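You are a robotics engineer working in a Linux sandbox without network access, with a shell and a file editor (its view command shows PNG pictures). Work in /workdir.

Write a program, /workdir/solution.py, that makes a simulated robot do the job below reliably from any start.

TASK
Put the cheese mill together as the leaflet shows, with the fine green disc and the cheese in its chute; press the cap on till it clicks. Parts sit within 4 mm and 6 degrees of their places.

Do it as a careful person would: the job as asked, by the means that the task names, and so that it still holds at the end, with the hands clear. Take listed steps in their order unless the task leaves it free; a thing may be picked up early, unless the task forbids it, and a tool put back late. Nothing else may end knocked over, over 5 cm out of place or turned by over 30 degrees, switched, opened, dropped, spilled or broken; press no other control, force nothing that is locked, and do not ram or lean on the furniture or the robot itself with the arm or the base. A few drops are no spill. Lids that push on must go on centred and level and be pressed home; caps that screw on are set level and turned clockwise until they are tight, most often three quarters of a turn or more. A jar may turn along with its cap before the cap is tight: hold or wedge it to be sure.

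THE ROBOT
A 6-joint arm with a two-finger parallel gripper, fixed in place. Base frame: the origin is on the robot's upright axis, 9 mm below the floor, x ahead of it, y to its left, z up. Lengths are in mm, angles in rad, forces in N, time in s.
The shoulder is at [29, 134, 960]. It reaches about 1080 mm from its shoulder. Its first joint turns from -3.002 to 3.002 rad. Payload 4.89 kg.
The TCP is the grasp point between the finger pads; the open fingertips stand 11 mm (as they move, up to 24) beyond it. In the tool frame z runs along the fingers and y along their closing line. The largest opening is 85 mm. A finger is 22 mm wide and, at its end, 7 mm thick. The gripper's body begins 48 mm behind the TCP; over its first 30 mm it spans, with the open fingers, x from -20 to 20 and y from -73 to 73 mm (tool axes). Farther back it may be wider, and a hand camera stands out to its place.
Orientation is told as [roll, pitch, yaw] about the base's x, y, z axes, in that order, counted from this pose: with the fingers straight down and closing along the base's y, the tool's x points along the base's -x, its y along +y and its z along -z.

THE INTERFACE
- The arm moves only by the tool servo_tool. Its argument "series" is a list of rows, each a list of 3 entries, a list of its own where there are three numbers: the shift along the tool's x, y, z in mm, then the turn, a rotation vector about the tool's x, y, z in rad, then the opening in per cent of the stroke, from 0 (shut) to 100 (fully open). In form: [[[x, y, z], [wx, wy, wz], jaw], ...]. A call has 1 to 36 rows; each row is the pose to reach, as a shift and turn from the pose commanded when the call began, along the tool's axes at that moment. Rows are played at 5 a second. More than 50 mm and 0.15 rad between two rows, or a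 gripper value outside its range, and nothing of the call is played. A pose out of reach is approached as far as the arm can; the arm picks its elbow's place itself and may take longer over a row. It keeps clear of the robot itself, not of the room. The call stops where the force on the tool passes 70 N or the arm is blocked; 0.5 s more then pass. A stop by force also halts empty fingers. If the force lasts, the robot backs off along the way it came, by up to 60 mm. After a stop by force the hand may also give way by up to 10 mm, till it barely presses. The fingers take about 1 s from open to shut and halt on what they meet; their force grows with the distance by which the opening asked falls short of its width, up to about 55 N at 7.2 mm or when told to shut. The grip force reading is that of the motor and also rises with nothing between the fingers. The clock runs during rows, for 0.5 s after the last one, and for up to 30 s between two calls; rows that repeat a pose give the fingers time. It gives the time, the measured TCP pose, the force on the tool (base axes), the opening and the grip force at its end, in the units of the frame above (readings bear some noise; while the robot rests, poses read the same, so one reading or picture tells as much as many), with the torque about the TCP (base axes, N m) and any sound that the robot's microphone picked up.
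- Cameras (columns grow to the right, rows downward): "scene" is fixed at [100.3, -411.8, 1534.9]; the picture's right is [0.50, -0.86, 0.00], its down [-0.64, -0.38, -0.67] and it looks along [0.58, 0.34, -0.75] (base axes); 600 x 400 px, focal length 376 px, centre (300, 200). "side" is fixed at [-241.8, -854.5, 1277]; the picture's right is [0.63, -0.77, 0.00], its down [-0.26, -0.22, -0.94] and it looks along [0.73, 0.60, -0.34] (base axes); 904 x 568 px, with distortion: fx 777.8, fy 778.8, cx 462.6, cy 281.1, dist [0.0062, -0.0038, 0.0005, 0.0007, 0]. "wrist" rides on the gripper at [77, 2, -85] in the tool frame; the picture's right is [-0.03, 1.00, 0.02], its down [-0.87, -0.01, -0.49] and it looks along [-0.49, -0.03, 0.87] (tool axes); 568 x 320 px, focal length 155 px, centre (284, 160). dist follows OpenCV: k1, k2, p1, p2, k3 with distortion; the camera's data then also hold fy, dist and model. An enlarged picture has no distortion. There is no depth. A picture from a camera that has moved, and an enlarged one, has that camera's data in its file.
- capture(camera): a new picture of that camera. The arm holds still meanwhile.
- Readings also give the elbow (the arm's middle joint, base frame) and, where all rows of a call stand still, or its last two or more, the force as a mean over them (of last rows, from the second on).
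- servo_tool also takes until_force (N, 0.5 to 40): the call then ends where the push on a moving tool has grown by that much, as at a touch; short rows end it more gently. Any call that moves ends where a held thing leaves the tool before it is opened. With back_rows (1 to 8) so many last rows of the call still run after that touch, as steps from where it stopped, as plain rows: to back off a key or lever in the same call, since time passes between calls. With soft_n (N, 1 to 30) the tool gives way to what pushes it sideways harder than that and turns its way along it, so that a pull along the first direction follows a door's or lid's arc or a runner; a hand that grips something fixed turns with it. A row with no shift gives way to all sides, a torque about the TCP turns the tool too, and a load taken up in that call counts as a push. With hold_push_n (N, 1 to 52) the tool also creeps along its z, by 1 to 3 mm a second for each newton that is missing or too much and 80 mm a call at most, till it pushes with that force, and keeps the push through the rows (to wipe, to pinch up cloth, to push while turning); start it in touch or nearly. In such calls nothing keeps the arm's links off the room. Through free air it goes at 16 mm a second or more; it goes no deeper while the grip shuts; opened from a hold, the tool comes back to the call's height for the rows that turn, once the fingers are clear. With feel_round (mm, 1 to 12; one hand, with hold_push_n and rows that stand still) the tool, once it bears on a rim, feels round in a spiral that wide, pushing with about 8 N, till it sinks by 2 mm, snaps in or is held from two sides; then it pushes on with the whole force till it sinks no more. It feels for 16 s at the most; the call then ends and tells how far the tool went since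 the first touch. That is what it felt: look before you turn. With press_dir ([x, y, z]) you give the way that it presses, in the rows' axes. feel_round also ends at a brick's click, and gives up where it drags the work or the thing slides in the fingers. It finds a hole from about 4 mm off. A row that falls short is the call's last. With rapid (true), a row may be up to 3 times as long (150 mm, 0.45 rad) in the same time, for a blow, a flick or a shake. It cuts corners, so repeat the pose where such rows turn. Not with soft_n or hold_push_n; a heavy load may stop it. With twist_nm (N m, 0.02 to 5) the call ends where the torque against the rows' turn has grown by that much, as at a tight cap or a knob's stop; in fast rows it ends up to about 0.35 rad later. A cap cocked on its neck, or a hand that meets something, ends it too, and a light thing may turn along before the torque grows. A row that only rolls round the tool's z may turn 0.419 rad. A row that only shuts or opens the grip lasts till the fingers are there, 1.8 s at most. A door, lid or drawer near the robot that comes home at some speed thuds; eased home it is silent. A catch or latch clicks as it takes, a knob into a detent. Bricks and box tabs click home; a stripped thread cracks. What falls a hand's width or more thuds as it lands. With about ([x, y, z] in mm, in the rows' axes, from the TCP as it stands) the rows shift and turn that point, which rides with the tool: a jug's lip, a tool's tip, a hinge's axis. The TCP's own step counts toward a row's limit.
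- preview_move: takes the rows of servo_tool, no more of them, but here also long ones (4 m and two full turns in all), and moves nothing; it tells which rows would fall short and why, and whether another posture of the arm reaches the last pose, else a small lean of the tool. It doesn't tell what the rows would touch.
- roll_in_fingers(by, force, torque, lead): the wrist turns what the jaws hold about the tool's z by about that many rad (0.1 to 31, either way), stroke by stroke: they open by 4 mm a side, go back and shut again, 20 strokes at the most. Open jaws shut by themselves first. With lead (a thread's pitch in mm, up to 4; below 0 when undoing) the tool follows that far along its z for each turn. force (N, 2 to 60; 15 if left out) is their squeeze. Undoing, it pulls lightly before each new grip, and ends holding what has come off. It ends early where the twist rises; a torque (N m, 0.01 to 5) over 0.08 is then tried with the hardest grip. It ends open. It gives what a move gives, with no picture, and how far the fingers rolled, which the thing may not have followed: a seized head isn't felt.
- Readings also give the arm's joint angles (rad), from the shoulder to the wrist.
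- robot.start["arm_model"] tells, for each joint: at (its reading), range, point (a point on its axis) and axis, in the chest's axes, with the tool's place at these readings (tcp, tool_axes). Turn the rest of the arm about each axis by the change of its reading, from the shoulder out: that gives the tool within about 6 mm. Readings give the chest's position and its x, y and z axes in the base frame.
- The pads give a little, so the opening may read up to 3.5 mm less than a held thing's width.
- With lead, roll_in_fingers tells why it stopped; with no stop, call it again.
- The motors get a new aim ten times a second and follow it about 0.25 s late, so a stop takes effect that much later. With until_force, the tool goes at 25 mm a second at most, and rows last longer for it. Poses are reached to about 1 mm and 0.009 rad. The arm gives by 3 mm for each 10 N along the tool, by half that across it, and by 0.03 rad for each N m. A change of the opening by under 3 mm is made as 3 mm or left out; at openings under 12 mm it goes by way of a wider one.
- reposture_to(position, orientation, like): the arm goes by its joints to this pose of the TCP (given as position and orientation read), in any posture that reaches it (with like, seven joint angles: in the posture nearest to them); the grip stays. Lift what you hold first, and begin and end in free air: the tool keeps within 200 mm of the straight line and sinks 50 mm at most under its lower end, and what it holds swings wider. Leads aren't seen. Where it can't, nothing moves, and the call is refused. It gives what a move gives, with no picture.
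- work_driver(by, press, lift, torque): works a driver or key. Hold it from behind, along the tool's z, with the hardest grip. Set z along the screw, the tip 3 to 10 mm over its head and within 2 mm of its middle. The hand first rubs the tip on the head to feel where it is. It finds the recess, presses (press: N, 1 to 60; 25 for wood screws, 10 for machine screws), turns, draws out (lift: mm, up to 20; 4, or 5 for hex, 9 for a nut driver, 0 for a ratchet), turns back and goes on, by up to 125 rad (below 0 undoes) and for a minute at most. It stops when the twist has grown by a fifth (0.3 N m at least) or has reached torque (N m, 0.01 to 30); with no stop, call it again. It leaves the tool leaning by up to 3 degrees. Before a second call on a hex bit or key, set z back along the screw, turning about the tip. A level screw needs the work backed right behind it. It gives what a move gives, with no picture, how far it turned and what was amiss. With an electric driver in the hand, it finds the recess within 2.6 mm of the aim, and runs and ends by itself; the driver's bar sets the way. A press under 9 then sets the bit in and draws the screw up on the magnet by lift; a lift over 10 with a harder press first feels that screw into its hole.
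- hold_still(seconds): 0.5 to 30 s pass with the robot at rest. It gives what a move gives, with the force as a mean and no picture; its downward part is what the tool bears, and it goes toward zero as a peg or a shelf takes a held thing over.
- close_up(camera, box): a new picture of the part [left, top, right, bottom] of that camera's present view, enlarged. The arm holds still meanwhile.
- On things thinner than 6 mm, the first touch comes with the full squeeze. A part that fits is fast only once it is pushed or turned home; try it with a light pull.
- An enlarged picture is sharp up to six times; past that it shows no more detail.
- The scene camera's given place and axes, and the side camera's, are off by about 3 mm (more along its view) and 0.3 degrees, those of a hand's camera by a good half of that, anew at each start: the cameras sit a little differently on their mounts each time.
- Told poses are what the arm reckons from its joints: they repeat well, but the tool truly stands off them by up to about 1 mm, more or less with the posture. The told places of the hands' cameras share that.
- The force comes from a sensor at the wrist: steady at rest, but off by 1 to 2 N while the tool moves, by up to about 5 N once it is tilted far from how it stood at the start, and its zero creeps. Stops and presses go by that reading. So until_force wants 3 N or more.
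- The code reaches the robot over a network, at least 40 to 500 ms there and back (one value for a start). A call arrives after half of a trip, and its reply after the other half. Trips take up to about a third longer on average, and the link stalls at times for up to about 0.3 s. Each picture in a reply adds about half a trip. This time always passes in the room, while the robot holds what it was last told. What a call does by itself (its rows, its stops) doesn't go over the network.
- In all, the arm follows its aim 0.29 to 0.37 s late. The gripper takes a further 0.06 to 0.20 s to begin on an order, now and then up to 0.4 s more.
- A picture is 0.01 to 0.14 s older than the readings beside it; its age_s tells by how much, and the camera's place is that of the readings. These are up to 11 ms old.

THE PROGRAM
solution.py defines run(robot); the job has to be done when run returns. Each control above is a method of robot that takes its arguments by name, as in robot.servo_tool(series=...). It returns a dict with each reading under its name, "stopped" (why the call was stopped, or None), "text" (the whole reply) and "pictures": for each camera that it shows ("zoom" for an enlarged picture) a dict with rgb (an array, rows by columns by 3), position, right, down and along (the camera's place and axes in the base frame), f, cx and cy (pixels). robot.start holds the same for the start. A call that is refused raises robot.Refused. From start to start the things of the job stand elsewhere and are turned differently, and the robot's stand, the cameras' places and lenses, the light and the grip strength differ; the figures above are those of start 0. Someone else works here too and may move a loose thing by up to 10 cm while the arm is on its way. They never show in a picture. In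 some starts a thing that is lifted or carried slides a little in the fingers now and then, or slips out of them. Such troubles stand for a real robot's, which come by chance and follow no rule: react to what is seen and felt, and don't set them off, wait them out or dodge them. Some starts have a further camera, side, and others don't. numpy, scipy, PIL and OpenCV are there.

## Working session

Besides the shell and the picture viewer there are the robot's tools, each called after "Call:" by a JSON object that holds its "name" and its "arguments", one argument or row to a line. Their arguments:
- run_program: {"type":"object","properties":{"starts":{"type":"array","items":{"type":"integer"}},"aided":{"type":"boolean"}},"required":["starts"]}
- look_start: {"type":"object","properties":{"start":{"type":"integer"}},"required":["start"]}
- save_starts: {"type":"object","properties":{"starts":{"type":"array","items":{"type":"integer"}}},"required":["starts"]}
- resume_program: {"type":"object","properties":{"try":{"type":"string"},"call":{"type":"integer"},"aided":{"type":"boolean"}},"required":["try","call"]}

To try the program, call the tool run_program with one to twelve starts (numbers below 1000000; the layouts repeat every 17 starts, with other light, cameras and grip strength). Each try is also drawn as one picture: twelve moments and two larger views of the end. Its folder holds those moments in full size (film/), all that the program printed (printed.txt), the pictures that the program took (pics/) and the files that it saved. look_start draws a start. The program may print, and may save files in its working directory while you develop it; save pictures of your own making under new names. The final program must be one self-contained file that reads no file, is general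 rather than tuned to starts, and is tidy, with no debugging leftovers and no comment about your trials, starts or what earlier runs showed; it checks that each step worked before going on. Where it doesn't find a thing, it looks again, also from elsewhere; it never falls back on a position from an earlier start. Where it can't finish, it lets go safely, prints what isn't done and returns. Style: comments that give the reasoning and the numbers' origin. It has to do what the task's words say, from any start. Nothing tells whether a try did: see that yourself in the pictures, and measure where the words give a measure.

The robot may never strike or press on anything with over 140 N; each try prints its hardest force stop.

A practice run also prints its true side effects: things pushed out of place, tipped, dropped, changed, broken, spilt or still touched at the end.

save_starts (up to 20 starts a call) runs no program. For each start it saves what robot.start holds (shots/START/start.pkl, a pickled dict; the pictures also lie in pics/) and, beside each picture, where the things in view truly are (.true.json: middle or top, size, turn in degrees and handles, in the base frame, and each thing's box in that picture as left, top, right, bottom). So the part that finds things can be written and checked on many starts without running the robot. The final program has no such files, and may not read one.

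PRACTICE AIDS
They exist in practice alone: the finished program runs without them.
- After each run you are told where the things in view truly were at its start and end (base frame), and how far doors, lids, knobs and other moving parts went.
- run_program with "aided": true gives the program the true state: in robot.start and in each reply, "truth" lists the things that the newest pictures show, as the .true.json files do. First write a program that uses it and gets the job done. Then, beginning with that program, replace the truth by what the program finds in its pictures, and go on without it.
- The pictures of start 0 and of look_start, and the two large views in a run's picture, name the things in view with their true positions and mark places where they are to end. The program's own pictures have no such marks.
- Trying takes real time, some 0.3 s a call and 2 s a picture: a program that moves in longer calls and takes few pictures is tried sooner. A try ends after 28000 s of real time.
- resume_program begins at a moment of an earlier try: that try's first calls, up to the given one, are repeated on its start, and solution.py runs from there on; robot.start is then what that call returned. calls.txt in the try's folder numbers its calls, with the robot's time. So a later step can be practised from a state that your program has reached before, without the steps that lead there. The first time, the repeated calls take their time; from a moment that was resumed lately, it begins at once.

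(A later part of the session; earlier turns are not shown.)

```bash
cd /workdir && ls src dev && wc -l src/* && cat src/10_geom.py src/20_parts.py
```

```text
dev:
Ms.pkl
build.sh
check.py
collect.py
drop.py
ed.py
exp1.py
exp2.py
hooks.py
mini.py
peek.py
probe.py
t1.py
t2.py
t3.py
t4.py
t5.py
t6.py
t7.py
t_chart.py
t_leaf.py
t_push.py
t_reach.py
t_wall.py
tools.py

src:
10_geom.py
20_parts.py
30_fit.py
32_search.py
35_spot.py
40_arm.py
45_kit.py
50_eyes.py
55_room.py
60_scout.py
70_job.py
  286 src/10_geom.py
   46 src/20_parts.py
  155 src/30_fit.py
  107 src/32_search.py
  151 src/35_spot.py
  129 src/40_arm.py
  127 src/45_kit.py
   33 src/50_eyes.py
  200 src/55_room.py
  253 src/60_scout.py
  322 src/70_job.py
 1809 total
import contextlib
import copy
import functools
import itertools
import re

import cv2
import numpy as np
from scipy import ndimage
from scipy.spatial import ConvexHull
from scipy.spatial.transform import Rotation

# ----------------------------------------------------------------------------------------------
# Poses: 4 x 4 matrices in the base frame, mm and rad
# ----------------------------------------------------------------------------------------------

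UP = np.array([0.0, 0.0, 1.0])
THIRD = 2 * np.pi / 3


def pose(at=(0, 0, 0), turn=(0, 0, 0)):
    """The pose at a point, turned by a rotation vector."""
    matrix = np.eye(4)
    matrix[:3, :3] = Rotation.from_rotvec(turn).as_matrix()
    matrix[:3, 3] = at
    return matrix


def shift(x=0.0, y=0.0, z=0.0):
    return pose((x, y, z))


def spin(angle):
    return pose(turn=(0, 0, angle))


def pitch(angle):
    return pose(turn=(0, angle, 0))


def roll(angle):
    return pose(turn=(angle, 0, 0))


def upright(at, yaw=0.0):
    return pose(at, (0, 0, yaw))


def inv(matrix):
    return np.linalg.inv(matrix)


def apply(matrix, points):
    return np.asarray(points, float) @ matrix[:3, :3].T + matrix[:3, 3]


def turn_of(matrix):
    return Rotation.from_matrix(matrix[:3, :3]).as_rotvec()


def yaw_of(matrix):
    return np.arctan2(matrix[1, 0] - matrix[0, 1], matrix[0, 0] + matrix[1, 1])


def tilt_of(matrix):
    return np.arccos(np.clip(matrix[2, 2], -1, 1))


def wrap(angle, period=2 * np.pi):
    return (angle + period / 2) % period - period / 2


def heading(angle):
    return np.array([np.cos(angle), np.sin(angle), 0.0])


def bearing(vector):
    return np.arctan2(vector[1], vector[0])


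def length(vector):
    return np.linalg.norm(vector, axis=-1)


def apart(a, b):
    """The level distance between two poses."""
    return length(a[:2, 3] - b[:2, 3])


# ----------------------------------------------------------------------------------------------
# Shapes: unions of round and square solids, which give their edges and tell what they hide
# ----------------------------------------------------------------------------------------------

SKIN = 0.15     # solids hide only what lies this far behind their surface, so not their own edges


def ticks(low, high, step=7.0):
    """Even steps from low to high, both included, none longer than step."""
    return np.linspace(low, high, int(np.ceil((high - low) / step)) + 1)


def grid(*axes):
    return np.stack(np.meshgrid(*axes, indexing="ij"), -1)


def slab(start, step, low, high):
    """The range of t over which start + t * step lies between low and high."""
    step = np.where(np.abs(step) < 1e-9, 1e-9, step)
    a, b = (low - start) / step, (high - start) / step
    return np.minimum(a, b), np.maximum(a, b)


def line_edge(a, b, outward, step):
    """Rows of [point, tangent, way into free air] along a straight edge, short of its corners."""
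    a, b = np.array(a, float), np.array(b, float)
    count = max(1, int(length(b - a) / step))
    points = a + np.outer((np.arange(count) + 1) / (count + 1), b - a)
    return np.hstack([points, np.tile(np.r_[(b - a) / length(b - a), outward], (count, 1))])


class Round:
    """An upright cylinder or cone, with or without a bore. Pairs of radii are (bottom, top).

    edges names those that show: b and t for the bottom and top rims, B and T for the bore's, s for
    the sides.
    """

    def __init__(self, z0, z1, radius, bore=0.0, at=(0, 0), edges="btBTs"):
        self.z, self.edge_names = (z0, z1), edges
        self.radius, self.bore = np.broadcast_to(radius, 2), np.broadcast_to(bore, 2)
        self.frame = shift(at[0], at[1])

    def edges(self, eye, step):
        for name, radius, z, side, end in zip("btBT", [*self.radius, *self.bore], self.z * 2,
                                              (1, 1, -1, -1), (1, -1, 1, -1)):
            if radius > 0 and name in self.edge_names:
                angle = np.linspace(0, 2 * np.pi, max(16, int(2 * np.pi * radius / step)), False)
                c, s, one = np.cos(angle), np.sin(angle), np.ones(len(angle))
                yield np.c_[radius * c, radius * s, z * one, -s, c, 0 * one,
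                            side * c, side * s, end * one]
        # The sides show where the line of sight grazes the cone, prolonged to the eye's height.
        grazing = self.size_at(self.radius, eye[2]) / max(length(eye[:2]), 1e-6)
        if "s" in self.edge_names and abs(grazing) < 1:
            for side in (-1, 1):
                out = heading(bearing(eye) + side * np.arccos(grazing))
                yield line_edge(out * self.radius[0] + UP * self.z[0],
                                out * self.radius[1] + UP * self.z[1], out, step)

    def size_at(self, pair, z):
        return pair[0] + (pair[1] - pair[0]) * (z - self.z[0]) / (self.z[1] - self.z[0])

    def fill(self):
        """Points all through the solid, for tests of clearance."""
        return np.array([(radius * np.cos(a), radius * np.sin(a), z) for z in ticks(*self.z)
                         for radius in ticks(self.size_at(self.bore, z), self.size_at(self.radius, z))
                         for a in ticks(0, 2 * np.pi, 7 / (radius + 4))[1:]])

    def distance(self, points):
        """About the distance from the surface; below zero inside."""
        out, z = length(points[:, :2]), points[:, 2]
        level = np.clip(z, *self.z)
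        across = out - self.size_at(self.radius, level)
        if self.bore[0] > 0:
            across = np.maximum(across, self.size_at(self.bore, level) - out)
        return np.maximum(across, np.maximum(self.z[0] - z, z - self.z[1]))

    def hides(self, points, eye):
        ray = eye - points
        near, far = slab(points[:, 2], ray[:, 2], self.z[0] + SKIN, self.z[1] - SKIN)
        near, far = np.maximum(near, 0), np.minimum(far, 1)

        def beyond(pair, t):
            at = points + ray * t[:, None]
            return length(at[:, :2]) - self.size_at(pair, at[:, 2])

        # Squared distance from the axis less squared radius is a parabola in t: try its vertex.
        size = self.size_at(self.radius, points[:, 2])
        growth = self.size_at(self.radius, eye[2]) - size
        curve = np.maximum((ray[:, :2] ** 2).sum(1) - growth ** 2, 1e-9)
        vertex = np.clip((size * growth - (points * ray)[:, :2].sum(1)) / curve, near, far)
        hit = (near < far) & (np.min([beyond(self.radius, t) for t in (near, far, vertex)], 0) < -SKIN)
        if self.bore[0] > 0:
            hit &= np.maximum(beyond(self.bore, near), beyond(self.bore, far)) > SKIN
        return hit


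class Block:
    """An upright box with half sizes half, with or without a square bore; edges as for Round."""

    def __init__(self, z0, z1, half, bore=0.0, at=(0, 0), yaw=0.0, edges="btBTs"):
        self.z, self.edge_names = (z0, z1), edges
        self.half, self.bore = np.broadcast_to(half, 2), bore
        self.frame = upright((at[0], at[1], 0), yaw)

    def edges(self, eye, step):
        corners = np.array([(1, 1), (-1, 1), (-1, -1), (1, -1), (1, 1)])
        for a, b in zip(corners, corners[1:]):
            for name, half, z, side, end in zip("btBT", [self.half] * 2 + [self.bore] * 2, self.z * 2,
                                                (1, 1, -1, -1), (1, -1, 1, -1)):
                if np.min(half) > 0 and name in self.edge_names:
                    yield line_edge([*a * half, z], [*b * half, z], [*side * (a + b) / 2, end], step)
            if "s" in self.edge_names:
                yield line_edge([*a * self.half, self.z[0]], [*a * self.half, self.z[1]], [*a, 0], step)

    def fill(self):
        points = grid(*(ticks(-half, half) for half in self.half), ticks(*self.z)).reshape(-1, 3)
        return points[np.abs(points[:, :2]).max(1) >= self.bore]

    def distance(self, points):
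        out = np.abs(points[:, :2])
        across = (out - self.half).max(1)
        if self.bore > 0:
            across = np.maximum(across, self.bore - out.max(1))
        return np.maximum(across, np.maximum(self.z[0] - points[:, 2], points[:, 2] - self.z[1]))

    def hides(self, points, eye):
        ray = eye - points
        near, far = slab(points, ray, np.r_[-self.half, self.z[0]] + SKIN,
                         np.r_[self.half, self.z[1]] - SKIN)
        near, far = np.maximum(near.max(1), 0), np.minimum(far.min(1), 1)
        hit = near < far
        if self.bore > 0:
            ends = [np.abs(points + ray * t[:, None])[:, :2].max(1) for t in (near, far)]
            hit &= np.maximum(*ends) > self.bore + SKIN
        return hit


class Shape:
    """A union of solids; step is the spacing of the samples on its edges."""

    def __init__(self, step, *solids, black=False):
        self.step, self.solids, self.black = step, solids, black
        self.into = [inv(solid.frame) for solid in solids]
        self.points = np.vstack([apply(solid.frame, solid.fill()) for solid in solids])
        self.middle = (self.points.min(0) + self.points.max(0)) / 2
        self.radius = length(self.points - self.middle).max()
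        self.core = self.points[length(self.points - self.middle).argmin()]
        self.known_aspects = {}

    def distance(self, points):
        return np.min([s.distance(apply(m, points)) for s, m in zip(self.solids, self.into)], 0)

    def hides(self, points, eye):
        return np.any([s.hides(apply(m, points), apply(m, eye))
                       for s, m in zip(self.solids, self.into)], 0)

    def edges(self, eye):
        """Points and tangents of the edges that show: none where solids join flush, or black lies on black."""
        points, tangents, probes = [], [], []
        for solid, into in zip(self.solids, self.into):
            for edge in solid.edges(apply(into, eye), self.step):
                points.append(apply(solid.frame, edge[:, :3]))
                tangents.append(edge[:, 3:6] @ solid.frame[:3, :3].T)
                probes.append(apply(solid.frame, edge[:, :3] + 0.3 * edge[:, 6:]))
        points = np.vstack(points)
        seen = (self.distance(np.vstack(probes)) > 0) & ~self.hides(points + self.black * (points - eye), eye)
        return points[seen], np.vstack(tangents)[seen]

    def aspect(self, sector):
        """64 of the edge points seen from one sector of the sphere, then each 1 mm along its edge."""
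        if sector not in self.known_aspects:
            polar, around = np.pi / 16 * np.array(divmod(sector, 32))
            way = np.sin(polar) * heading(around) + np.cos(polar) * UP
            points, tangents = self.edges(self.middle + 400 * way)
            across = 1 - (tangents @ way) ** 2
            some = np.searchsorted(across.cumsum(), (np.arange(64) + 0.5) / 64 * across.sum())
            self.known_aspects[sector] = np.float32([*points[some], *(points + tangents)[some]])
        return self.known_aspects[sector]

    def aspects(self, eyes):
        x, y, z = (eyes - self.middle).T
        polar, around = np.rint(16 / np.pi * np.arctan2([np.hypot(x, y), y], [z, x])).astype(int)
        sectors, index = np.unique(32 * polar + around % 32, return_inverse=True)
        return np.array([self.aspect(sector) for sector in sectors])[index]


def joined(items):
    """One shape, in the base frame, from several (shape, pose)."""
    solids = []
    for shape, at in items:
        for solid in map(copy.copy, shape.solids):
            solid.frame = at @ solid.frame
            solids.append(solid)
    return Shape(2.5, *solids)


# ----------------------------------------------------------------------------------------------
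# The parts, as measured in close-ups from several sides. Each has its origin on its axis, at its foot.
# ----------------------------------------------------------------------------------------------

# The legs stand 122, 116 and 122 degrees apart, so housing and lid fit only one way round.
LEG_ANGLES = np.radians([90, 212, 328])
LEG_PLACES = [70 * heading(angle) for angle in LEG_ANGLES]
CHUTE = (0.0, -33.0)
HOLES, PEG = (-100, -52, -4, 44), 99.5      # along the rack, in which the steel parts stand


def lugs(height):
    for angle, at in zip(LEG_ANGLES, LEG_PLACES):
        yield Round(0, height, 10.4, 5, at)
        yield Block(0, height, (5, 10.4), at=59 * heading(angle), yaw=angle, edges="bt")
        for side in (-1, 1):
            beside = 67 * heading(angle) + side * 8 * heading(angle + np.pi / 2)
            yield Block(0, height, (3, 2.4), at=beside, yaw=angle, edges="")


def bevelled(z0, z1, half, bevel):
    """Three boxes that have the outline of one with bevelled edges."""
    return [Block(z0, z1, half - bevel), Block(z0 + bevel, z1 - bevel, (half, half - bevel)),
            Block(z0 + bevel, z1 - bevel, (half - bevel, half))]


BASE = Shape(2.5, Round(0, 17.3, 88, edges="ts"), Round(17.3, 20, (88, 86), edges=""),
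             Round(20, 24, 45.9, 41.75, edges="tT"),
             *[Round(20, 38, 11.85, 7.25, at, edges="btTs") for at in LEG_PLACES])
CUP = Shape(2.5, Round(0, 3.2, (38, 40), edges=""), Round(3.2, 47.5, (40, 46.8), (37.6, 44.6), edges="btBs"))
LEG = Shape(1.2, Round(0, 86, 6.95), Round(86, 115, 3.95, edges="bs"), Round(115, 119, (3.95, 2.2), edges="ts"))
HOUSING = Shape(2.5, Round(0, 22, 55.85, 51.85), Round(0, 12, 10.8, 5.4), *lugs(8),
                *[Block(0, 7, (22, 2.6), at=32 * heading(a), yaw=a, edges="bt") for a in LEG_ANGLES])
SPINDLE = Shape(1.2, Round(0, 16, 4.95, edges="bs"), Round(16, 20.2, 10.95), Round(20.2, 106, 4.95, edges="bs"),
                Round(106, 108, (4.95, 3.45), edges="t"))
DISC = Shape(2, Round(0, 2.2, 49.9, edges="t"), Round(2.2, 2.6, 46.3, edges="b"),
             Round(2.4, 18, 9.95, 5.5, edges="btTs"))
LID = Shape(2, Round(0, 3.6, 56.15, 11.5), Block(3.6, 36, 16, 13, CHUTE), *lugs(3.6))
CHEESE = Shape(1, Block(0.7, 21.4, 10.8))
PUSHER = Shape(1.2, *bevelled(0, 28, 11.5, 0.7), *bevelled(25, 35, 14.75, 1), black=True)
CRANK = Shape(1.5, Round(0, 60, 9.9, 5.4), Block(54.4, 59.8, (27, 5.8), at=(35, 0)),
              Round(63, 83, 8.9, at=(55, 0), edges="s"), Round(83, 88.3, (8.9, 6), at=(55, 0), edges="bts"))
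CAP = Shape(1, Round(0, 14.2, 11, 5.3, edges="btBs"), Round(14.2, 17, (11, 3), edges=""))
RACK = Shape(4, Block(0, 22, (125.1, 25)), Round(22, 52, 4.4, at=(PEG, 0), edges=""))
```

```bash
cd /workdir && cat src/30_fit.py src/32_search.py src/35_spot.py
```

```text
# ----------------------------------------------------------------------------------------------
# Pictures, and fitting shapes to the edges in them
# ----------------------------------------------------------------------------------------------

class Picture:
    """A picture with its pinhole camera; screens are (shape, pose) of what blocks its view."""

    def __init__(self, data):
        self.rgb = np.asarray(data["rgb"], np.float32)
        self.f, self.centre = data["f"], np.array([data["cx"], data["cy"]]) - 0.5
        axes = Rotation.from_matrix(np.array([data[k] for k in ("right", "down", "along")]).T)
        self.told = self.camera = pose(data["position"], axes.as_rotvec())
        self.size = np.array(self.rgb.shape[1::-1])
        self.screens = []
        self.smooth = cv2.GaussianBlur(self.rgb, (0, 0), 0.8)
        # Most of a picture is plain, so the median step between pixels is its grain.
        self.grain = np.median(length(np.diff(self.smooth[::4], axis=1)))

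    @property
    def eye(self):
        return self.camera[:3, 3]

    def project(self, points):
        """Pixels and depths."""
        local = (np.asarray(points) - self.eye) @ self.camera[:3, :3]
        return self.centre + self.f * local[..., :2] / np.maximum(local[..., 2:], 1), local[..., 2]

    def on_level(self, pixel, z):
        """The point at height z that a pixel shows."""
        ray = self.camera[:3, :3] @ np.r_[(np.asarray(pixel) - self.centre) / self.f, 1]
        return self.eye + ray * (z - self.eye[2]) / min(ray[2], -1e-3)

    def hidden(self, points, screens):
        hidden = np.zeros(len(points), bool)
        rays = (points - self.eye) / length(points - self.eye)[:, None]
        for shape, at in screens:
            near = ~hidden & (length(np.cross(rays, apply(at, shape.middle) - self.eye)) < shape.radius + 1)
            if near.any():
                hidden[near] = shape.hides(apply(inv(at), points[near]), apply(inv(at), self.eye))
        return hidden

    def shows(self, points, screens=()):
        pixels, depth = self.project(points)
        seen = (depth > 20) & (pixels > 2).all(1) & (pixels < self.size - 3).all(1)
        seen[seen] = ~self.hidden(points[seen], [*self.screens, *screens])
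        return seen

    def outline(self, shape, at, screens=()):
        """The visible edge points of a shape, their pixels and the edges' normals in the picture."""
        points, tangents = shape.edges(apply(inv(at), self.eye))
        points, tangents = apply(at, points), tangents @ at[:3, :3].T
        pixels, depth = self.project(points)
        along = (self.project(points + 0.1 * tangents)[0] - pixels) / 0.1
        # An edge that points nearly at the camera is too foreshortened to tell anything.
        seen = self.shows(points, screens) & (length(along) * depth > 0.2 * self.f)
        normals = along[seen, ::-1] * (1, -1)
        return points[seen], pixels[seen], normals / length(normals)[:, None]

    def colours(self, pixels):
        grid = np.asarray(pixels, np.float32).reshape(len(pixels), -1, 2)
        return cv2.remap(self.smooth, grid, None, cv2.INTER_CUBIC, borderMode=cv2.BORDER_REPLICATE)

    def clearness(self, step, brightness):
        """0 to 1: how surely a colour step per pixel is an edge, and not grain or wood figure."""
        return step ** 2 / (step ** 2 + (1.5 * self.grain + 0.015 * brightness + 0.5) ** 2)

    def edges_across(self, pixels, normals, reach):
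        """Along each normal, per pixel step: how clear an edge peaks there, and exactly where."""
        steps = np.arange(-reach - 2, reach + 3)
        line = pixels[:, None] + normals[:, None] * steps[:, None]
        beside = normals[:, None, ::-1] * (1.2, -1.2)
        profile = sum(self.colours(line + k * beside) for k in (-1, 0, 1)) / 3
        slope = length(profile[:, 2:] - profile[:, :-2]) / 2
        before, here, after = slope[:, :-2], slope[:, 1:-1], slope[:, 2:]
        # Sharpening in the camera rings beside strong edges; those echoes are left out.
        peak = (here >= before) & (here > after) & (here > 0.25 * cv2.dilate(here, np.ones((1, 9))))
        place = steps[2:-2] + peak * 0.5 * (after - before) / np.maximum(2 * here - before - after, 1e-6)
        return peak * self.clearness(here, profile[:, 2:-2].mean(2)), place

    def depths(self, screens, floor):
        """For every 4th pixel, the depth at which its view ends on a screen or on the level floor."""
        pixels = grid(*(np.arange(2, size + 2, 4) for size in self.size))
        rays = np.dstack([(pixels - self.centre) / self.f, np.ones(pixels.shape[:2])]).reshape(-1, 3)
        rays = rays @ self.camera[:3, :3].T
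        far = (floor - self.eye[2]) / np.minimum(rays[:, 2], -0.05)
        for screen in [*self.screens, *screens]:
            hit = np.flatnonzero(self.hidden(self.eye + rays * far[:, None], [screen]))
            step = far[hit]
            for _ in range(8 if len(hit) else 0):
                step = step / 2
                far[hit] -= step * self.hidden(self.eye + rays[hit] * (far[hit] - step)[:, None], [screen])
        return far.reshape(pixels.shape[:2])


def twist_rows(points, pulls, frame):
    """How edge offsets change with a small shift and turn in a frame; pulls is their change per mm."""
    axes = frame[:3, :3]
    return np.hstack([pulls @ axes, np.cross(points - frame[:3, 3], pulls) @ axes])


class Fit:
    """A shape's pose, refined till its edges lie on those in the pictures.

    slack holds the uncertainty of the first guess: three shifts and three turns in the axes of frame
    (level axes at the shape if left out). With mount_slack, the hand camera's seat is refined too.
    score is the share of the edges that were found, spread the uncertainty that is left.
    """

    def __init__(self, shape, at, pictures, slack, frame=None, screens=(), mount_slack=None,
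                 widths=(4.0, 2.0, 1.2, 0.8)):
        frame = shift(*at[:3, 3]) if frame is None else frame
        stiffness = np.diag(1 / np.maximum(np.r_[slack, mount_slack or [0] * 6], 1e-6) ** 2)
        cameras = [picture.camera for picture in pictures]
        change = np.zeros(12)
        self.at, self.score, self.count, self.spread = at, 0.0, 0, np.array(slack)
        for width in widths:
            found = [self.measure(shape, picture, frame, screens, int(3 * width + 1)) for picture in pictures]
            found = [item for item in found if item]
            if not found:
                return
            rows, clear, place = (np.vstack(column) for column in zip(*found))
            more, every = np.zeros(12), np.arange(len(rows))
            for _ in range(6):
                # Each sample takes the clearest edge near where it is now expected.
                likely = clear * np.exp(-0.5 * ((place - (rows @ more)[:, None]) / width) ** 2)
                best = likely.argmax(1)
                # Neighbouring samples share their errors, so each counts as good to 1.5 widths only.
                weighted = rows.T * likely[every, best] / (1.5 * width) ** 2
                normal = weighted @ rows + stiffness
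                more = np.linalg.solve(normal, weighted @ place[every, best] - stiffness @ change)
            change += more
            self.at = frame @ pose(change[:3], change[3:6]) @ inv(frame) @ at
            self.mount = pose(change[6:9], change[9:])
            if mount_slack:
                for picture, camera in zip(pictures, cameras):
                    picture.camera = camera @ self.mount
        miss = place - (rows @ more)[:, None]
        self.count = len(rows)
        self.score = (clear * np.exp(-0.5 * (miss / 1.5) ** 2)).max(1).sum() / (self.count + 5)
        self.spread = np.sqrt(np.diag(np.linalg.inv(normal)))[:6]

    def merit(self):
        """For telling unlike poses apart: a fit on few edges may be chance."""
        return (self.score - 0.4) * np.sqrt(self.count)

    def measure(self, shape, picture, frame, screens, reach):
        points, pixels, normals = picture.outline(shape, self.at, screens)
        if len(points) < 5:
            return None
        pulls = np.c_[normals * picture.f, -(normals * (pixels - picture.centre)).sum(1)]
        pulls = pulls @ picture.camera[:3, :3].T / picture.project(points)[1][:, None]
        rows = np.hstack([twist_rows(points, pulls, frame), -twist_rows(points, pulls, picture.camera)])
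        return (rows, *picture.edges_across(pixels, normals, reach))


# ----------------------------------------------------------------------------------------------
# Searching pictures for a shape, to give the fit its first guess
# ----------------------------------------------------------------------------------------------

def round_kernel(radius):
    return cv2.getStructuringElement(cv2.MORPH_ELLIPSE, (2 * int(radius) + 1,) * 2)


def poses_from(turns, places, anchor):
    """The poses that turn a shape about its point anchor and put that point at the places."""
    poses = np.tile(np.eye(4), (len(places), 1, 1))
    poses[:, :3, :3], poses[:, :3, 3] = turns, places - turns @ anchor
    return poses


class Search:
    """Rates many poses of a shape at once by the edges that the known things (screens) don't explain."""

    def __init__(self, shape, near, pictures, screens, floor):
        self.shape, self.near, self.pictures, self.floor = shape, near, pictures, floor
        self.depths = [picture.depths(screens, floor) for picture in pictures]
        self.edges = [self.strange_edges(picture, screens) for picture in pictures]

    @staticmethod
    def strange_edges(picture, screens):
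        """For 8 directions, how clear an edge runs across that direction at each pixel."""
        gx, gy = (cv2.Sobel(picture.smooth, cv2.CV_32F, *order) / 8 for order in ((1, 0), (0, 1)))
        xx, xy, yy = (gx * gx).sum(2), (gx * gy).sum(2), (gy * gy).sum(2)
        step = np.sqrt(xx + yy)
        ridge = step > 0.6 * cv2.dilate(step, np.ones((3, 3)))
        clear = picture.clearness(step / 1.5, picture.smooth.mean(2)) * ridge
        for i, (shape, at) in enumerate(screens):
            points, pixels, normals = picture.outline(shape, at, screens[:i] + screens[i + 1:])
            half = normals[:, ::-1] * (0.5, -0.5) * shape.step * picture.f / picture.project(points)[1][:, None]
            cv2.polylines(clear, list(np.int32(np.rint(np.stack([pixels - half, pixels + half], 1)))), False, 0, 4)
        direction = 0.5 * np.arctan2(2 * xy, xx - yy)
        return [clear * np.cos(direction - np.float32(k * np.pi / 8)) ** 8 for k in range(8)]

    def rate(self, poses, slack):
        """For each pose, the share of the shape's edges that are found within slack mm."""
        total, count = np.zeros((2, len(poses)))
        for picture, depths, edges in zip(self.pictures, self.depths, self.edges):
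            reach = int(np.clip(slack * picture.f / length(self.near - picture.eye), 1, 20))
            disc = round_kernel(reach)
            maps = np.array([cv2.GaussianBlur(cv2.dilate(e, disc), (0, 0), 0.5 * reach + 0.3) for e in edges])
            # Clutter has edges in all directions, so those along the wrong one count against it.
            maps -= 0.5 * np.roll(maps, 4, 0)
            for start in range(0, len(poses), 2000):
                some = slice(start, start + 2000)
                local = np.float32(inv(picture.camera) @ poses[some])
                turns, places = local[:, :3, :3], local[:, None, :3, 3]
                points = self.shape.aspects(-(places @ turns)[:, 0]) @ turns.transpose(0, 2, 1) + places
                depth = np.maximum(points[..., 2], 1)
                u, v = (points[..., k] / depth * float(picture.f) + float(picture.centre[k] + 0.5) for k in (0, 1))
                way = np.rint(np.arctan2(u[:, :64] - u[:, 64:], v[:, 64:] - v[:, :64]) * (8 / np.pi)).astype(int) & 7
                u, v = u[:, :64].astype(int), v[:, :64].astype(int)
                seen = (u >= 0) & (v >= 0) & (u < picture.size[0]) & (v < picture.size[1])
                u, v = u * seen, v * seen
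                seen &= depth[:, :64] < depths[u >> 2, v >> 2] + 3 + slack
                total[some] += (maps[way, v, u] * seen).sum(1)
                count[some] += seen.sum(1)
        # Hidden edges count as a fifth of a miss, or a pose could win by showing next to nothing.
        return total / (0.8 * count + 0.2 * 64 * len(self.pictures))

    def level(self, at, pivot, span, step, yaws):
        """The best pose, and its rating, of those shifted level within span and yawed about a pivot."""
        offsets = ticks(-span, span, step)
        places = pivot + grid(offsets, offsets, [0]).reshape(-1, 3)
        anchor = apply(inv(at), pivot)
        poses = np.vstack([poses_from((spin(yaw) @ at)[:3, :3], places, anchor) for yaw in yaws])
        ratings = self.rate(poses, 0.6 * step)
        return poses[ratings.argmax()], ratings.max()

    def anyhow(self, places, rests, tops):
        """A few unlike poses that rate best, turned any way, with the shape's core at one of the places.

        Half of the random guesses start from the turns in which it rests on a level top. The best
        ones breed the next guesses, while the slack narrows. All have their lowest point between the
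        floor and what tops tells for their place.
        """
        random, shape, core = np.random.default_rng(0), self.shape, self.shape.core
        hull = np.float32(shape.points[ConvexHull(shape.points).vertices] - core)
        count = int(2500 * shape.radius)
        turns = Rotation.from_quat(random.normal(size=(count, 4))).as_matrix()
        yaws = Rotation.from_rotvec(np.outer(random.uniform(-np.pi, np.pi, count // 2), UP)).as_matrix()
        turns[:count // 2] = yaws @ random.choice(np.array(rests)[:, :3, :3], count // 2)
        spots = random.choice(places, count) + random.normal(0, 2.5, (count, 3))
        for slack in np.geomspace(2 + shape.radius / 30, 0.7, 8):
            lowest = (np.float32(turns[:, 2]) @ hull.T).min(1)
            spots[:, 2] = np.clip(spots[:, 2], self.floor - lowest, tops(spots) - lowest)
            order = np.argsort(-self.rate(poses_from(turns, spots, core), slack))[:20000]
            # One parent for each cell of place and axis keeps the guesses varied.
            cells = np.c_[spots[order], shape.radius * turns[order, :, 2], 6 * turns[order, :, 0]] // 8
            best = order[np.sort(np.unique(cells, axis=0, return_index=True)[1])[:int(150 * slack)]]
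            turns, spots = turns[best], spots[best]
            parents = random.integers(len(best), size=20000)
            jolts = Rotation.from_rotvec(random.normal(0, 1.3 * slack / shape.radius, (len(parents), 3)))
            turns = np.vstack([turns, jolts.as_matrix() @ turns[parents]])
            spots = np.vstack([spots, spots[parents] + random.normal(0, 0.7 * slack, (len(parents), 3))])
        unlike = []
        for at in poses_from(turns, spots, core)[:len(best)]:
            if all(shape.distance(apply(inv(other) @ at, shape.points)).max() > 2 + shape.radius / 15
                   or other[:3, 2] @ at[:3, 2] < 0 for other in unlike):
                unlike.append(at)
        return unlike[:6]


# ----------------------------------------------------------------------------------------------
# Overviews: colour and change propose places, and the edges in a close-up then decide
# ----------------------------------------------------------------------------------------------

CELL = 2.5          # mm per cell of a plan; the smallest part is 22 mm wide
PLAN_REACH = 650    # how far a plan goes from its centre: about as far as the overview shows

# What marks each colour, from the logarithms of red, green and blue. Only differences between a
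# place and its surroundings are used, so the light's strength and cast drop out.
COLOURS = {
    "dark": lambda r, g, b: -np.maximum(r, g),
    "white": lambda r, g, b: (g + b) / 2,
    "teal": lambda r, g, b: (g + b) / 2 - r,
    "green": lambda r, g, b: g - (r + b) / 2,
    "yellow": lambda r, g, b: g + np.minimum(g - b - 0.5, 0) + 2 * np.minimum(g - r + 0.25, 0),
    "red": lambda r, g, b: r - g,
}


class Mark:
    """What gives a standing part away from above: a ring of one colour about its point at."""

    def __init__(self, colour, inner, outer, at):
        self.colour, self.inner, self.outer, self.at = COLOURS[colour], inner, outer, np.array(at, float)


def ring_mean(values, inner, outer, eighth=None):
    """The mean over a ring about each cell, or over one eighth of that ring."""
    steps = CELL * np.arange(-int(outer / CELL), int(outer / CELL) + 1)
    x, y = np.meshgrid(steps, steps)
    ring = (np.hypot(x, y) >= inner) & (np.hypot(x, y) <= outer)
    if eighth is not None:
        ring &= abs(wrap(np.arctan2(y, x) - eighth * np.pi / 4)) < np.pi / 8
    return cv2.filter2D(np.float32(values), -1, ring.astype(np.float32) / ring.sum())


def logs(rgb):
    """Logarithms of colours; the offset keeps the grain of dark things from counting as colour."""
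    return np.log(np.maximum(rgb, 0) + 20)


def tint(rgb):
    return logs(rgb) - logs(rgb).mean(-1, keepdims=True)


def distance_to(cells):
    return ndimage.distance_transform_edt(~cells, CELL)


class Plan:
    """A level grid about a centre."""

    def __init__(self, centre):
        self.corner = centre[:2] - PLAN_REACH
        self.axes = [ticks(c - PLAN_REACH, c + PLAN_REACH, CELL + 1e-6) for c in centre[:2]]

    def places(self, z):
        return grid(*self.axes, [z])[:, :, 0]

    def cells(self, points):
        index = np.clip(np.rint((points[..., :2] - self.corner) / CELL), 0, len(self.axes[0]) - 1)
        return index[..., 0].astype(int), index[..., 1].astype(int)


class Overview:
    """Wide pictures from high above, read on a plan: so they are true to scale at one height."""

    def __init__(self, pictures, plan):
        self.pictures, self.plan = pictures, plan

    def plans(self, z):
        """For each picture, the colours at height z and where it shows them."""
        places = self.plan.places(z)
        for picture in self.pictures:
            seen = picture.shows(places.reshape(-1, 3)).reshape(places.shape[:2])
            yield picture.colours(picture.project(places)[0]), seen

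    def bare(self, base):
        """Where the table is bare: its tint is nearer to that round the base than to the base's grey."""
        out = length(self.plan.places(base[2, 3]) - base[:3, 3])
        bare = np.zeros(out.shape, bool)
        for rgb, seen in self.plans(base[2, 3]):
            tints, rings = tint(rgb), [seen & (abs(out - radius) < 10) for radius in (130, 75)]
            if all(ring.sum() > 500 for ring in rings):
                wood, grey = (np.median(tints[ring], 0) for ring in rings)
                bare |= seen & (1.3 * length(tints - wood) < length(tints - grey))
        # Specks of wrong tint are smoothed away, and only the piece round the base is table.
        pieces = ndimage.label(ring_mean(bare, 0, 10) > 0.7)[0]
        return pieces == 1 + np.bincount(pieces[out < 200], minlength=2)[1:].argmax()

    def marks(self, mark, z, allowed):
        """The places at height z where a mark stands out, and by how much, the clearest first."""
        total, weight = 0, 0.3
        for rgb, seen in self.plans(z):
            marked = mark.colour(*logs(rgb).transpose(2, 0, 1))
            # The directions in which it stands out least count: a bar or a rim stands out in the others.
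            steps = [ring_mean(marked, mark.inner, mark.outer, k if mark.inner else None)
                     - ring_mean(marked, mark.outer + 6, mark.outer + 15, k) for k in range(8)]
            shown = ring_mean(seen, 0, mark.outer + 15) ** 4
            total, weight = total + shown * np.sort(steps, 0)[:4 if mark.inner else 2].mean(0), weight + shown
        response, places = allowed * total / weight, self.plan.places(z)
        for _ in range(12):
            if response.max() < 0.02:
                return
            place = places[np.unravel_index(response.argmax(), response.shape)]
            yield place, response.max()
            response[length(places - place) < mark.outer + 15] = 0


class Changes:
    """What differs between two overviews that were taken from the same poses."""

    def __init__(self, earlier, later, screens, floor):
        self.plan, self.floor, self.views = later.plan, floor, []
        for old, new in zip(earlier.pictures, later.pictures):
            corners = np.float32([new.size * corner for corner in np.ndindex(2, 2)])
            there = np.float32(old.project(np.array([new.on_level(corner, floor) for corner in corners]))[0])
            was = cv2.warpPerspective(old.smooth, cv2.getPerspectiveTransform(there, corners),
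                                      new.size.tolist(), borderMode=cv2.BORDER_REPLICATE)
            # With this offset, the grain is about 0.02 in dark and bright places alike.
            was, now = np.log(was + 70), np.log(new.smooth + 70)
            now -= np.median(now - was, (0, 1))
            # The arm comes back to within a pixel, so any colour from the neighbouring pixels passes.
            near = np.ones((3, 3))
            step = np.maximum(now - cv2.dilate(was, near), cv2.erode(was, near) - now).max(2)
            clear = np.clip(cv2.blur(np.maximum(step, 0), (3, 3)) / 0.04 - 0.5, 0, 1)
            depths = ndimage.minimum_filter(new.depths(screens, floor - 30), 2)
            self.views.append((new, cv2.dilate(clear, np.ones((5, 5))), depths))

    def at(self, points):
        """For each point, how clearly it has changed (0 to 1) and in how many pictures it shows."""
        total, shown = np.zeros((2, len(points)))
        for picture, clear, depths in self.views:
            pixels, depth = picture.project(points)
            seen = (pixels > 3).all(1) & (pixels < picture.size - 4).all(1)
            u, v = (pixels.T * seen + 0.5).astype(int)
            seen &= depth < depths[u >> 2, v >> 2] + 3
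            total, shown = total + seen * clear[v, u], shown + seen
        return total / np.maximum(shown, 1), shown

    def clusters(self, ceiling):
        """The changed points under a ceiling, which is a plan, grouped by nearness."""
        points = np.vstack([self.plan.places(z)[::2, ::2][ceiling[::2, ::2] > z]
                            for z in np.arange(self.floor + 3, ceiling.max(), 6)])
        points = points[self.at(points)[0] > 0.6]
        plan, cells = np.zeros(ceiling.shape, bool), self.plan.cells(points)
        plan[cells] = True
        labels = ndimage.label(ndimage.binary_dilation(plan, iterations=3))[0][cells]
        return [points[labels == label] for label in np.flatnonzero(np.bincount(labels) > 20)]
```

```bash
cd /workdir && cat src/40_arm.py src/45_kit.py src/50_eyes.py
```

```text
# ----------------------------------------------------------------------------------------------
# The arm and its hand
# ----------------------------------------------------------------------------------------------

DOWN = np.diag([-1.0, 1.0, -1.0, 1.0])     # the tool at orientation [0, 0, 0]
STROKE = 85.0


def tip_length(opening):
    """How far the fingertips stand beyond the TCP: they swing from 11 mm open to 24 mm shut."""
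    return 24 - 13 * (max(opening - 10, 0) / 75) ** 2


@functools.cache
def hand_shape(opening):
    """What of the hand stands in its camera's way: the pads, their linkages and the palm."""
    tip, gap = tip_length(opening), min(opening / 2, 8)
    pads = [Block(tip - 38, tip + 0.5, (11.6, 4.6), at=(0, side * (opening / 2 + 4))) for side in (-1, 1)]
    links = [Block(-60, tip - 37, (21, 35), at=(0, side * (gap + 35))) for side in (-1, 1)]
    return Shape(5, Block(-200, -52, (21, 75)), *pads, *links)


@functools.cache
def hand_hull(opening):
    """The room that the hand needs: pads, linkage, body, wrist, camera and the box opposite to it."""
    tip, half, body = tip_length(opening), opening / 2, 66 + 7 * (opening / STROKE) ** 2
    return Shape(5, Block(tip - 35, tip, (11, half + 8)), Block(tip - 45, tip - 35, (18, half + 20)),
                 Block(-48, tip - 45, (18, min(half + 42, body))), Block(-90, -48, (20, body)),
                 Round(-320, -90, 42), Block(-125, -78, (32, 15), at=(66, 0)),
                 Block(-120, -80, (12, 18), at=(-42, 0)))


def lean_of(tool):
    """The rotation vector that takes straight down into the fingers' direction."""
    axis = np.cross(-UP, tool[:3, 2])
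    return axis * np.arctan2(length(axis), -tool[2, 2]) / max(length(axis), 1e-9)


def facing(tool):
    """The tool's yaw: the way from its camera to its fingers."""
    return yaw_of(tool @ DOWN)


class Arm:
    def __init__(self, robot):
        self.robot, self.clicked = robot, False
        self.read(robot.start)
        self.jaw = min(self.opening, STROKE)
        model = robot.start["arm_model"]
        point, across = np.array(model["point"]), np.array(model["axis"][1])
        self.pivot = point[0] + robot.start["chest position"]
        self.offset = (point[6] - point[0]) @ across
        self.links = sum(length(np.cross(point[b] - point[a], across)) for a, b in ((1, 3), (3, 4)))
        self.wrist_link, self.hand_link = abs(np.array(model["axis"])[5:] @ (model["tcp"] - point[5]))

    def read(self, reply):
        turn = Rotation.from_euler("xyz", reply["orientation"]).as_rotvec()
        self.tool = pose(reply["position"], turn) @ DOWN
        self.force = np.array(reply.get("mean force", reply["wrist_force"]), float)
        self.opening, self.reply = reply["opening"], reply
        self.clicked |= bool(re.search(r"^heard:.*(snap|click)", reply["text"], re.MULTILINE))

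    def azimuth(self, point):
        """The first joint's angle with the wrist over a point."""
        out = (np.asarray(point) - self.pivot)[:2]
        return bearing(out) - np.arcsin(min(1, self.offset / length(out)))

    def forearm(self, tool):
        """The level way that the arm points, the way of the wrist's first link, and where that begins."""
        wrist = apply(tool, (0, 0, -self.hand_link))
        ahead = heading(self.azimuth(wrist))
        link = UP * (tool[:3, 2] @ ahead) - ahead * tool[2, 2]
        return ahead, link, wrist - self.wrist_link * link / max(length(link), 1e-9)

    def reaches(self, tool, floor):
        """Whether a pose leaves the elbow bent, the wrist off its stops and the forearm over a floor."""
        ahead, link, end = self.forearm(tool)
        span = np.hypot((end - self.pivot) @ ahead, end[2] - self.pivot[2])
        last_joint = np.arctan2(link @ tool[:3, 1], -link @ tool[:3, 0])
        return 160 < span < self.links - 12 and abs(last_joint) < 2.85 and end[2] - 45 > floor

    def wrist(self, tool):
        """The ends of the two drums that make the wrist."""
        ahead, link, end = self.forearm(tool)
        return end - 60 * link, end + 60 * link, end, end + 190 * np.cross(ahead, UP)

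    def between(self, start, goal, step):
        """Poses along a straight line, rolling the way that keeps the wrist off its stop."""
        yaws = [self.azimuth(t[:3, 3]) + wrap(facing(t) - self.azimuth(t[:3, 3])) for t in (start, goal)]
        a, b = (np.r_[t[:3, 3], lean_of(t), yaw] for t, yaw in zip((start, goal), yaws))
        count = int(max(length(b[:3] - a[:3]) / step, length(b[3:] - a[3:]) / 0.11)) + 1
        return [pose(v[:3], v[3:6]) @ spin(v[6]) @ DOWN for v in np.linspace(a, b, count + 1)[1:]]

    def play(self, rows, **options):
        jaw = float(np.clip(100 * self.jaw / STROKE, 0, 100))
        series = [[row[:3, 3].tolist(), turn_of(row).tolist(), jaw] for row in rows]
        self.read(self.robot.servo_tool(series=series, **options))

    def move(self, *goals, steps=35, **options):
        """Go through the goals, each at its own mm per row; false if something stopped the tool."""
        path = [self.tool]
        for goal, step in zip(goals, np.broadcast_to(steps, len(goals))):
            path += self.between(path[-1], goal, step)
        while len(path) > 1:
            # A call takes 36 rows, and its rotation vectors step evenly only up to about 2 rad.
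            rows = [inv(path[0]) @ p for p in path[1:35]]
            rows = rows[:next((i for i, row in enumerate(rows) if length(turn_of(row)) > 2), None)]
            path = path[len(rows):]
            self.play(rows + rows[-1:] * (2 if len(path) == 1 else 0), **options)
            if self.reply["stopped"]:
                return False
        return True

    def settle(self, goal, point):
        """Bring a point of the tool to where the goal has it: one move alone ends up to 1 mm off."""
        for _ in range(4):
            miss = apply(goal, point) - apply(self.tool, point)
            if length(miss[:2]) < 0.35 and abs(miss[2]) < 0.7:
                return
            self.move(shift(*0.8 * miss) @ self.tool)

    def let_slip(self):
        return "left the tool" in (self.reply["stopped"] or "")

    def set_jaw(self, opening):
        self.jaw = opening
        self.play([np.eye(4)] * 4)


# ----------------------------------------------------------------------------------------------
# The kit: how each part can be held and where it goes
# ----------------------------------------------------------------------------------------------

ANY = 24    # so many turns stand for all, on a round part


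class Grip:
    """The tool's pose in a part's frame, where that is width thick and touches the pads over span mm."""

    def __init__(self, tips, width, span, play):
        self.tool, self.width = tips @ shift(z=-tip_length(width)), width
        self.opening = min(max(width, 8) + play, STROKE)
        self.cost = 12 / span + 12 - play

    def clears(self, shape):
        """Whether the open hand meets the part nowhere but between its fingers."""
        points = apply(inv(self.tool), shape.points)
        beside = (abs(points[:, 1]) > self.width / 2 + 3) | (points[:, 2] < -46)
        return hand_hull(self.opening).distance(points[beside]).min(initial=9) > 1


def pinches(face, width, half, aims=(0,), depths=(12, 8, 4, 0, -2.5)):
    """Grips on a face, which is a frame's x-z plane within half sizes, from all sides in that plane.

    The fingertips reach by a depth beyond an aim on the frame's z axis.
    """
    touched = grid(ticks(-half[0], half[0], 2), [0], ticks(-half[1], half[1], 1)).reshape(-1, 3)
    grips = []
    for aim, side, lean, depth in grid(aims, (0, np.pi), np.arange(32) * np.pi / 16, depths).reshape(-1, 4):
        tips = shift(z=aim) @ spin(side) @ DOWN @ pitch(lean) @ shift(z=depth)
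        local = apply(inv(tips), touched)
        on_pad = local[(abs(local[:, 0]) < 11) & (abs(local[:, 2] + 18) < 18)]
        if len(on_pad) and on_pad[:, 2].min() < -5:
            grips += [Grip(face @ tips, width, max(np.ptp(on_pad[:, 2]), 1), play) for play in (12, 5)]
    return grips


def makeshift(grips):
    """Grips for a part that has fallen awkwardly."""
    for grip in grips:
        grip.cost += 8
    return grips


class Part:
    """One part of the kit.

    ways counts the turns about its axis that leave it the same. seat is its place
    in the base's frame, guide the part that centres it, and entry how far it goes in. It is let go
    drop mm over its seat. lying is its turn when it has fallen on its side.
    """

    def __init__(self, name, shape, ways, mark, seat=(0, 0, 0), guide="base", entry=0, grips=(), drop=0, lying=None):
        self.name, self.shape, self.mark, self.grips = name, shape, mark, grips
        self.seat, self.guide, self.entry, self.drop = shift(*seat), guide, entry, drop
        self.turns = [spin(2 * np.pi * k / ways) for k in range(ways)]
        self.rests = [np.eye(4)] + ([] if lying is None else [roll(lying), roll(-lying)])
        if shape in (HOUSING, LID):
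            # To be turned over, these are propped up by a lug and left to topple the rest of the way.
            self.rests += [pitch(-slope) @ spin(-angle) for slope in (0.7, 1.1) for angle in LEG_ANGLES]
        self.at, self.fitted = None, False

    def yaws(self, step):
        """The unlike yaws, so close together that the part's rim moves by a step from one to the next."""
        return [0.0] if len(self.turns) == ANY else ticks(0, 2 * np.pi / len(self.turns), step / self.shape.radius)[1:]

    def handiest(self, at):
        """Of the poses that look the same as one: the cheese's with its top up, else one with level grips."""
        if self.shape is CHEESE:
            faces = [roll(k * np.pi / 2) for k in range(4)] + [pitch(np.pi / 2), pitch(-np.pi / 2)]
            at = min((at @ shift(*CHEESE.middle) @ face @ shift(*-CHEESE.middle) for face in faces), key=tilt_of)
        if len(self.turns) == ANY and tilt_of(at) > 0.1:
            at = at @ spin(bearing(at[2]))
        return at

    @property
    def points(self):
        return apply(self.at, self.shape.points)

    @property
    def middle(self):
        return apply(self.at, self.shape.middle)


def kit():
    """The parts in the leaflet's order. The seats follow from stacking the shapes."""
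    leg = pinches(shift(z=43), 14, (0, 43), (30, 12))
    leg += makeshift(pinches(shift(z=43), 14, (0, 43), (-10, -30, -46), (4,))
                     + pinches(shift(z=100), 8, (0, 14), (0, 14), (4, 0)))
    shaft = pinches(shift(z=63), 10, (0, 43), (13, -5))
    shaft += makeshift(pinches(shift(z=63), 10, (0, 43), (44, 30, -25), (4, 2)))
    ears = makeshift([grip for angle in LEG_ANGLES for grip in
                      pinches(spin(angle) @ shift(70, 0, 2), 21, (6, 2), (0, 6, -6), (8, 4, 1))])
    rim = pinches(shift(0, 44.2, 37.5) @ roll(-0.152), 4, (4, 10), depths=(6, 0))
    rim += makeshift(pinches(shift(0, 44.2, 37.5) @ roll(-0.152), 4, (4, 10), (8,), (6, 3))
                     + pinches(shift(z=5), 80, (0, 4), (0, -6), (4, 2)))
    wall = [grip for angle in np.radians([29, 151, 270]) for grip in
            pinches(spin(angle - np.pi / 2) @ shift(0, 53.85, 11), 5, (4, 11), depths=(6, 0))]
    chute = [grip for yaw in (0, np.pi / 2) for grip in pinches(upright((*CHUTE, 20), yaw), 32, (16, 16), depths=(6, 0))]
    tube = [grip for yaw in (0, np.pi / 2) for grip in pinches(upright((0, 0, 30), yaw), 20, (0, 30), (18, -2))]
    tube += makeshift([grip for yaw in (0, np.pi / 2) for grip in
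                       pinches(upright((0, 0, 30), yaw), 20, (0, 30), (8, -20), (8, 4))
                       + pinches(upright((55, 0, 73), yaw), 18, (0, 10), (2,), (10, 6, 3))])
    return [
        Part("base", BASE, 1, Mark("white", 41, 47, (0, 0, 24))),
        *[Part("leg", LEG, ANY, None, at + 20 * UP, "base", 18, leg, lying=np.pi / 2) for at in LEG_PLACES],
        Part("cup", CUP, ANY, Mark("white", 10, 42, (0, 0, 36)), (0, 0, 21), "base", 4, rim, lying=1.42),
        Part("housing", HOUSING, 1, Mark("teal", 48, 57, (0, 0, 14)), (0, 0, 105.5), "base", 33, wall + ears),
        Part("spindle", SPINDLE, ANY, None, (0, 0, 101.5), "housing", 16, shaft, lying=1.64),
        # The spindle would meet the palm over the disc's last 8 mm, so the disc slides down those.
        Part("green disc", DISC, ANY, Mark("green", 0, 10, (0, 0, 12)), (0, 0, 121.5), "spindle", 88,
             pinches(shift(z=10), 20, (0, 8), depths=(3, -1)), drop=9),
        Part("lid", LID, 1, Mark("white", 15, 52, (0, 0, 4)), (0, 0, 127.5), "green disc", 82, chute + ears),
        # The fingers don't fit into the chute, so the cheese is let go when it is a third in.
        Part("cheese", CHEESE, 4, Mark("yellow", 0, 10, (0, 0, 16)), (*CHUTE, 123), "lid", 41,
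             pinches(shift(z=11), 22, (10, 10), depths=(0, -2)), drop=32),
        # The pusher is let go just over the cheese, which a push would dent.
        Part("pusher", PUSHER, 4, Mark("dark", 0, 13, (0, 0, 22)), (*CHUTE, 144), "lid", 20,
             pinches(shift(z=30), 30, (13, 5), depths=(6, 3, 0))
             + pinches(shift(z=12), 23, (10, 11), depths=(3, 0)), drop=4, lying=1.44),
        Part("crank", CRANK, 1, Mark("red", 0, 9, (55, 0, 78)), (0, 0, 139.5), "spindle", 70, tube, lying=np.pi / 2),
        Part("cap", CAP, ANY, Mark("red", 0, 9, (0, 0, 12)), (0, 0, 199), "spindle", 11,
             pinches(shift(z=7), 22, (0, 7), depths=(4, 1)), lying=np.pi / 2),
    ]


class Eyes:
    """The hand's camera, with what is learnt about how it truly sits on its bracket."""

    def __init__(self, robot, arm):
        self.robot, self.arm = robot, arm
        self.whole = Picture(robot.start["pictures"]["wrist"])
        self.bracket = inv(arm.tool) @ self.whole.told
        self.correction = np.eye(4)

    def zoom(self, box):
        picture = Picture(self.robot.close_up(camera="wrist", box=[int(v) for v in box])["pictures"]["zoom"])
        picture.camera = picture.told @ self.correction
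        picture.tool = picture.told @ inv(self.bracket)
        picture.screens = [(hand_shape(round(self.arm.opening)), picture.tool)]
        return picture

    def snap(self, points, margin):
        """An enlarged picture that holds the points with a margin in mm."""
        self.whole.camera = self.arm.tool @ self.bracket @ self.correction
        pixels, depth = self.whole.project(np.atleast_2d(points))
        size, pad = self.whole.size, margin * self.whole.f / np.maximum(depth, 30)[:, None]
        low, high = np.clip((pixels - pad).min(0), 0, size), np.clip((pixels + pad).max(0), 0, size)
        half = size / 2 * np.clip(((high - low) / size).max(), 1 / 6, 1)
        middle = np.clip((low + high) / 2, half, size - half)
        return self.zoom([*(middle - half), *(middle + half)])

    def view(self, point, yaw, distance, lean, squint=0.0):
        """The tool's pose that shows a point from a distance, clear of the fingers and squint to one side."""
        tool = spin(yaw) @ pitch(-lean) @ DOWN
        seen = self.bracket[:3, 3] + apply(roll(squint) @ pitch(-0.14), distance * UP)
        return shift(*(point - apply(tool, seen))) @ tool
```

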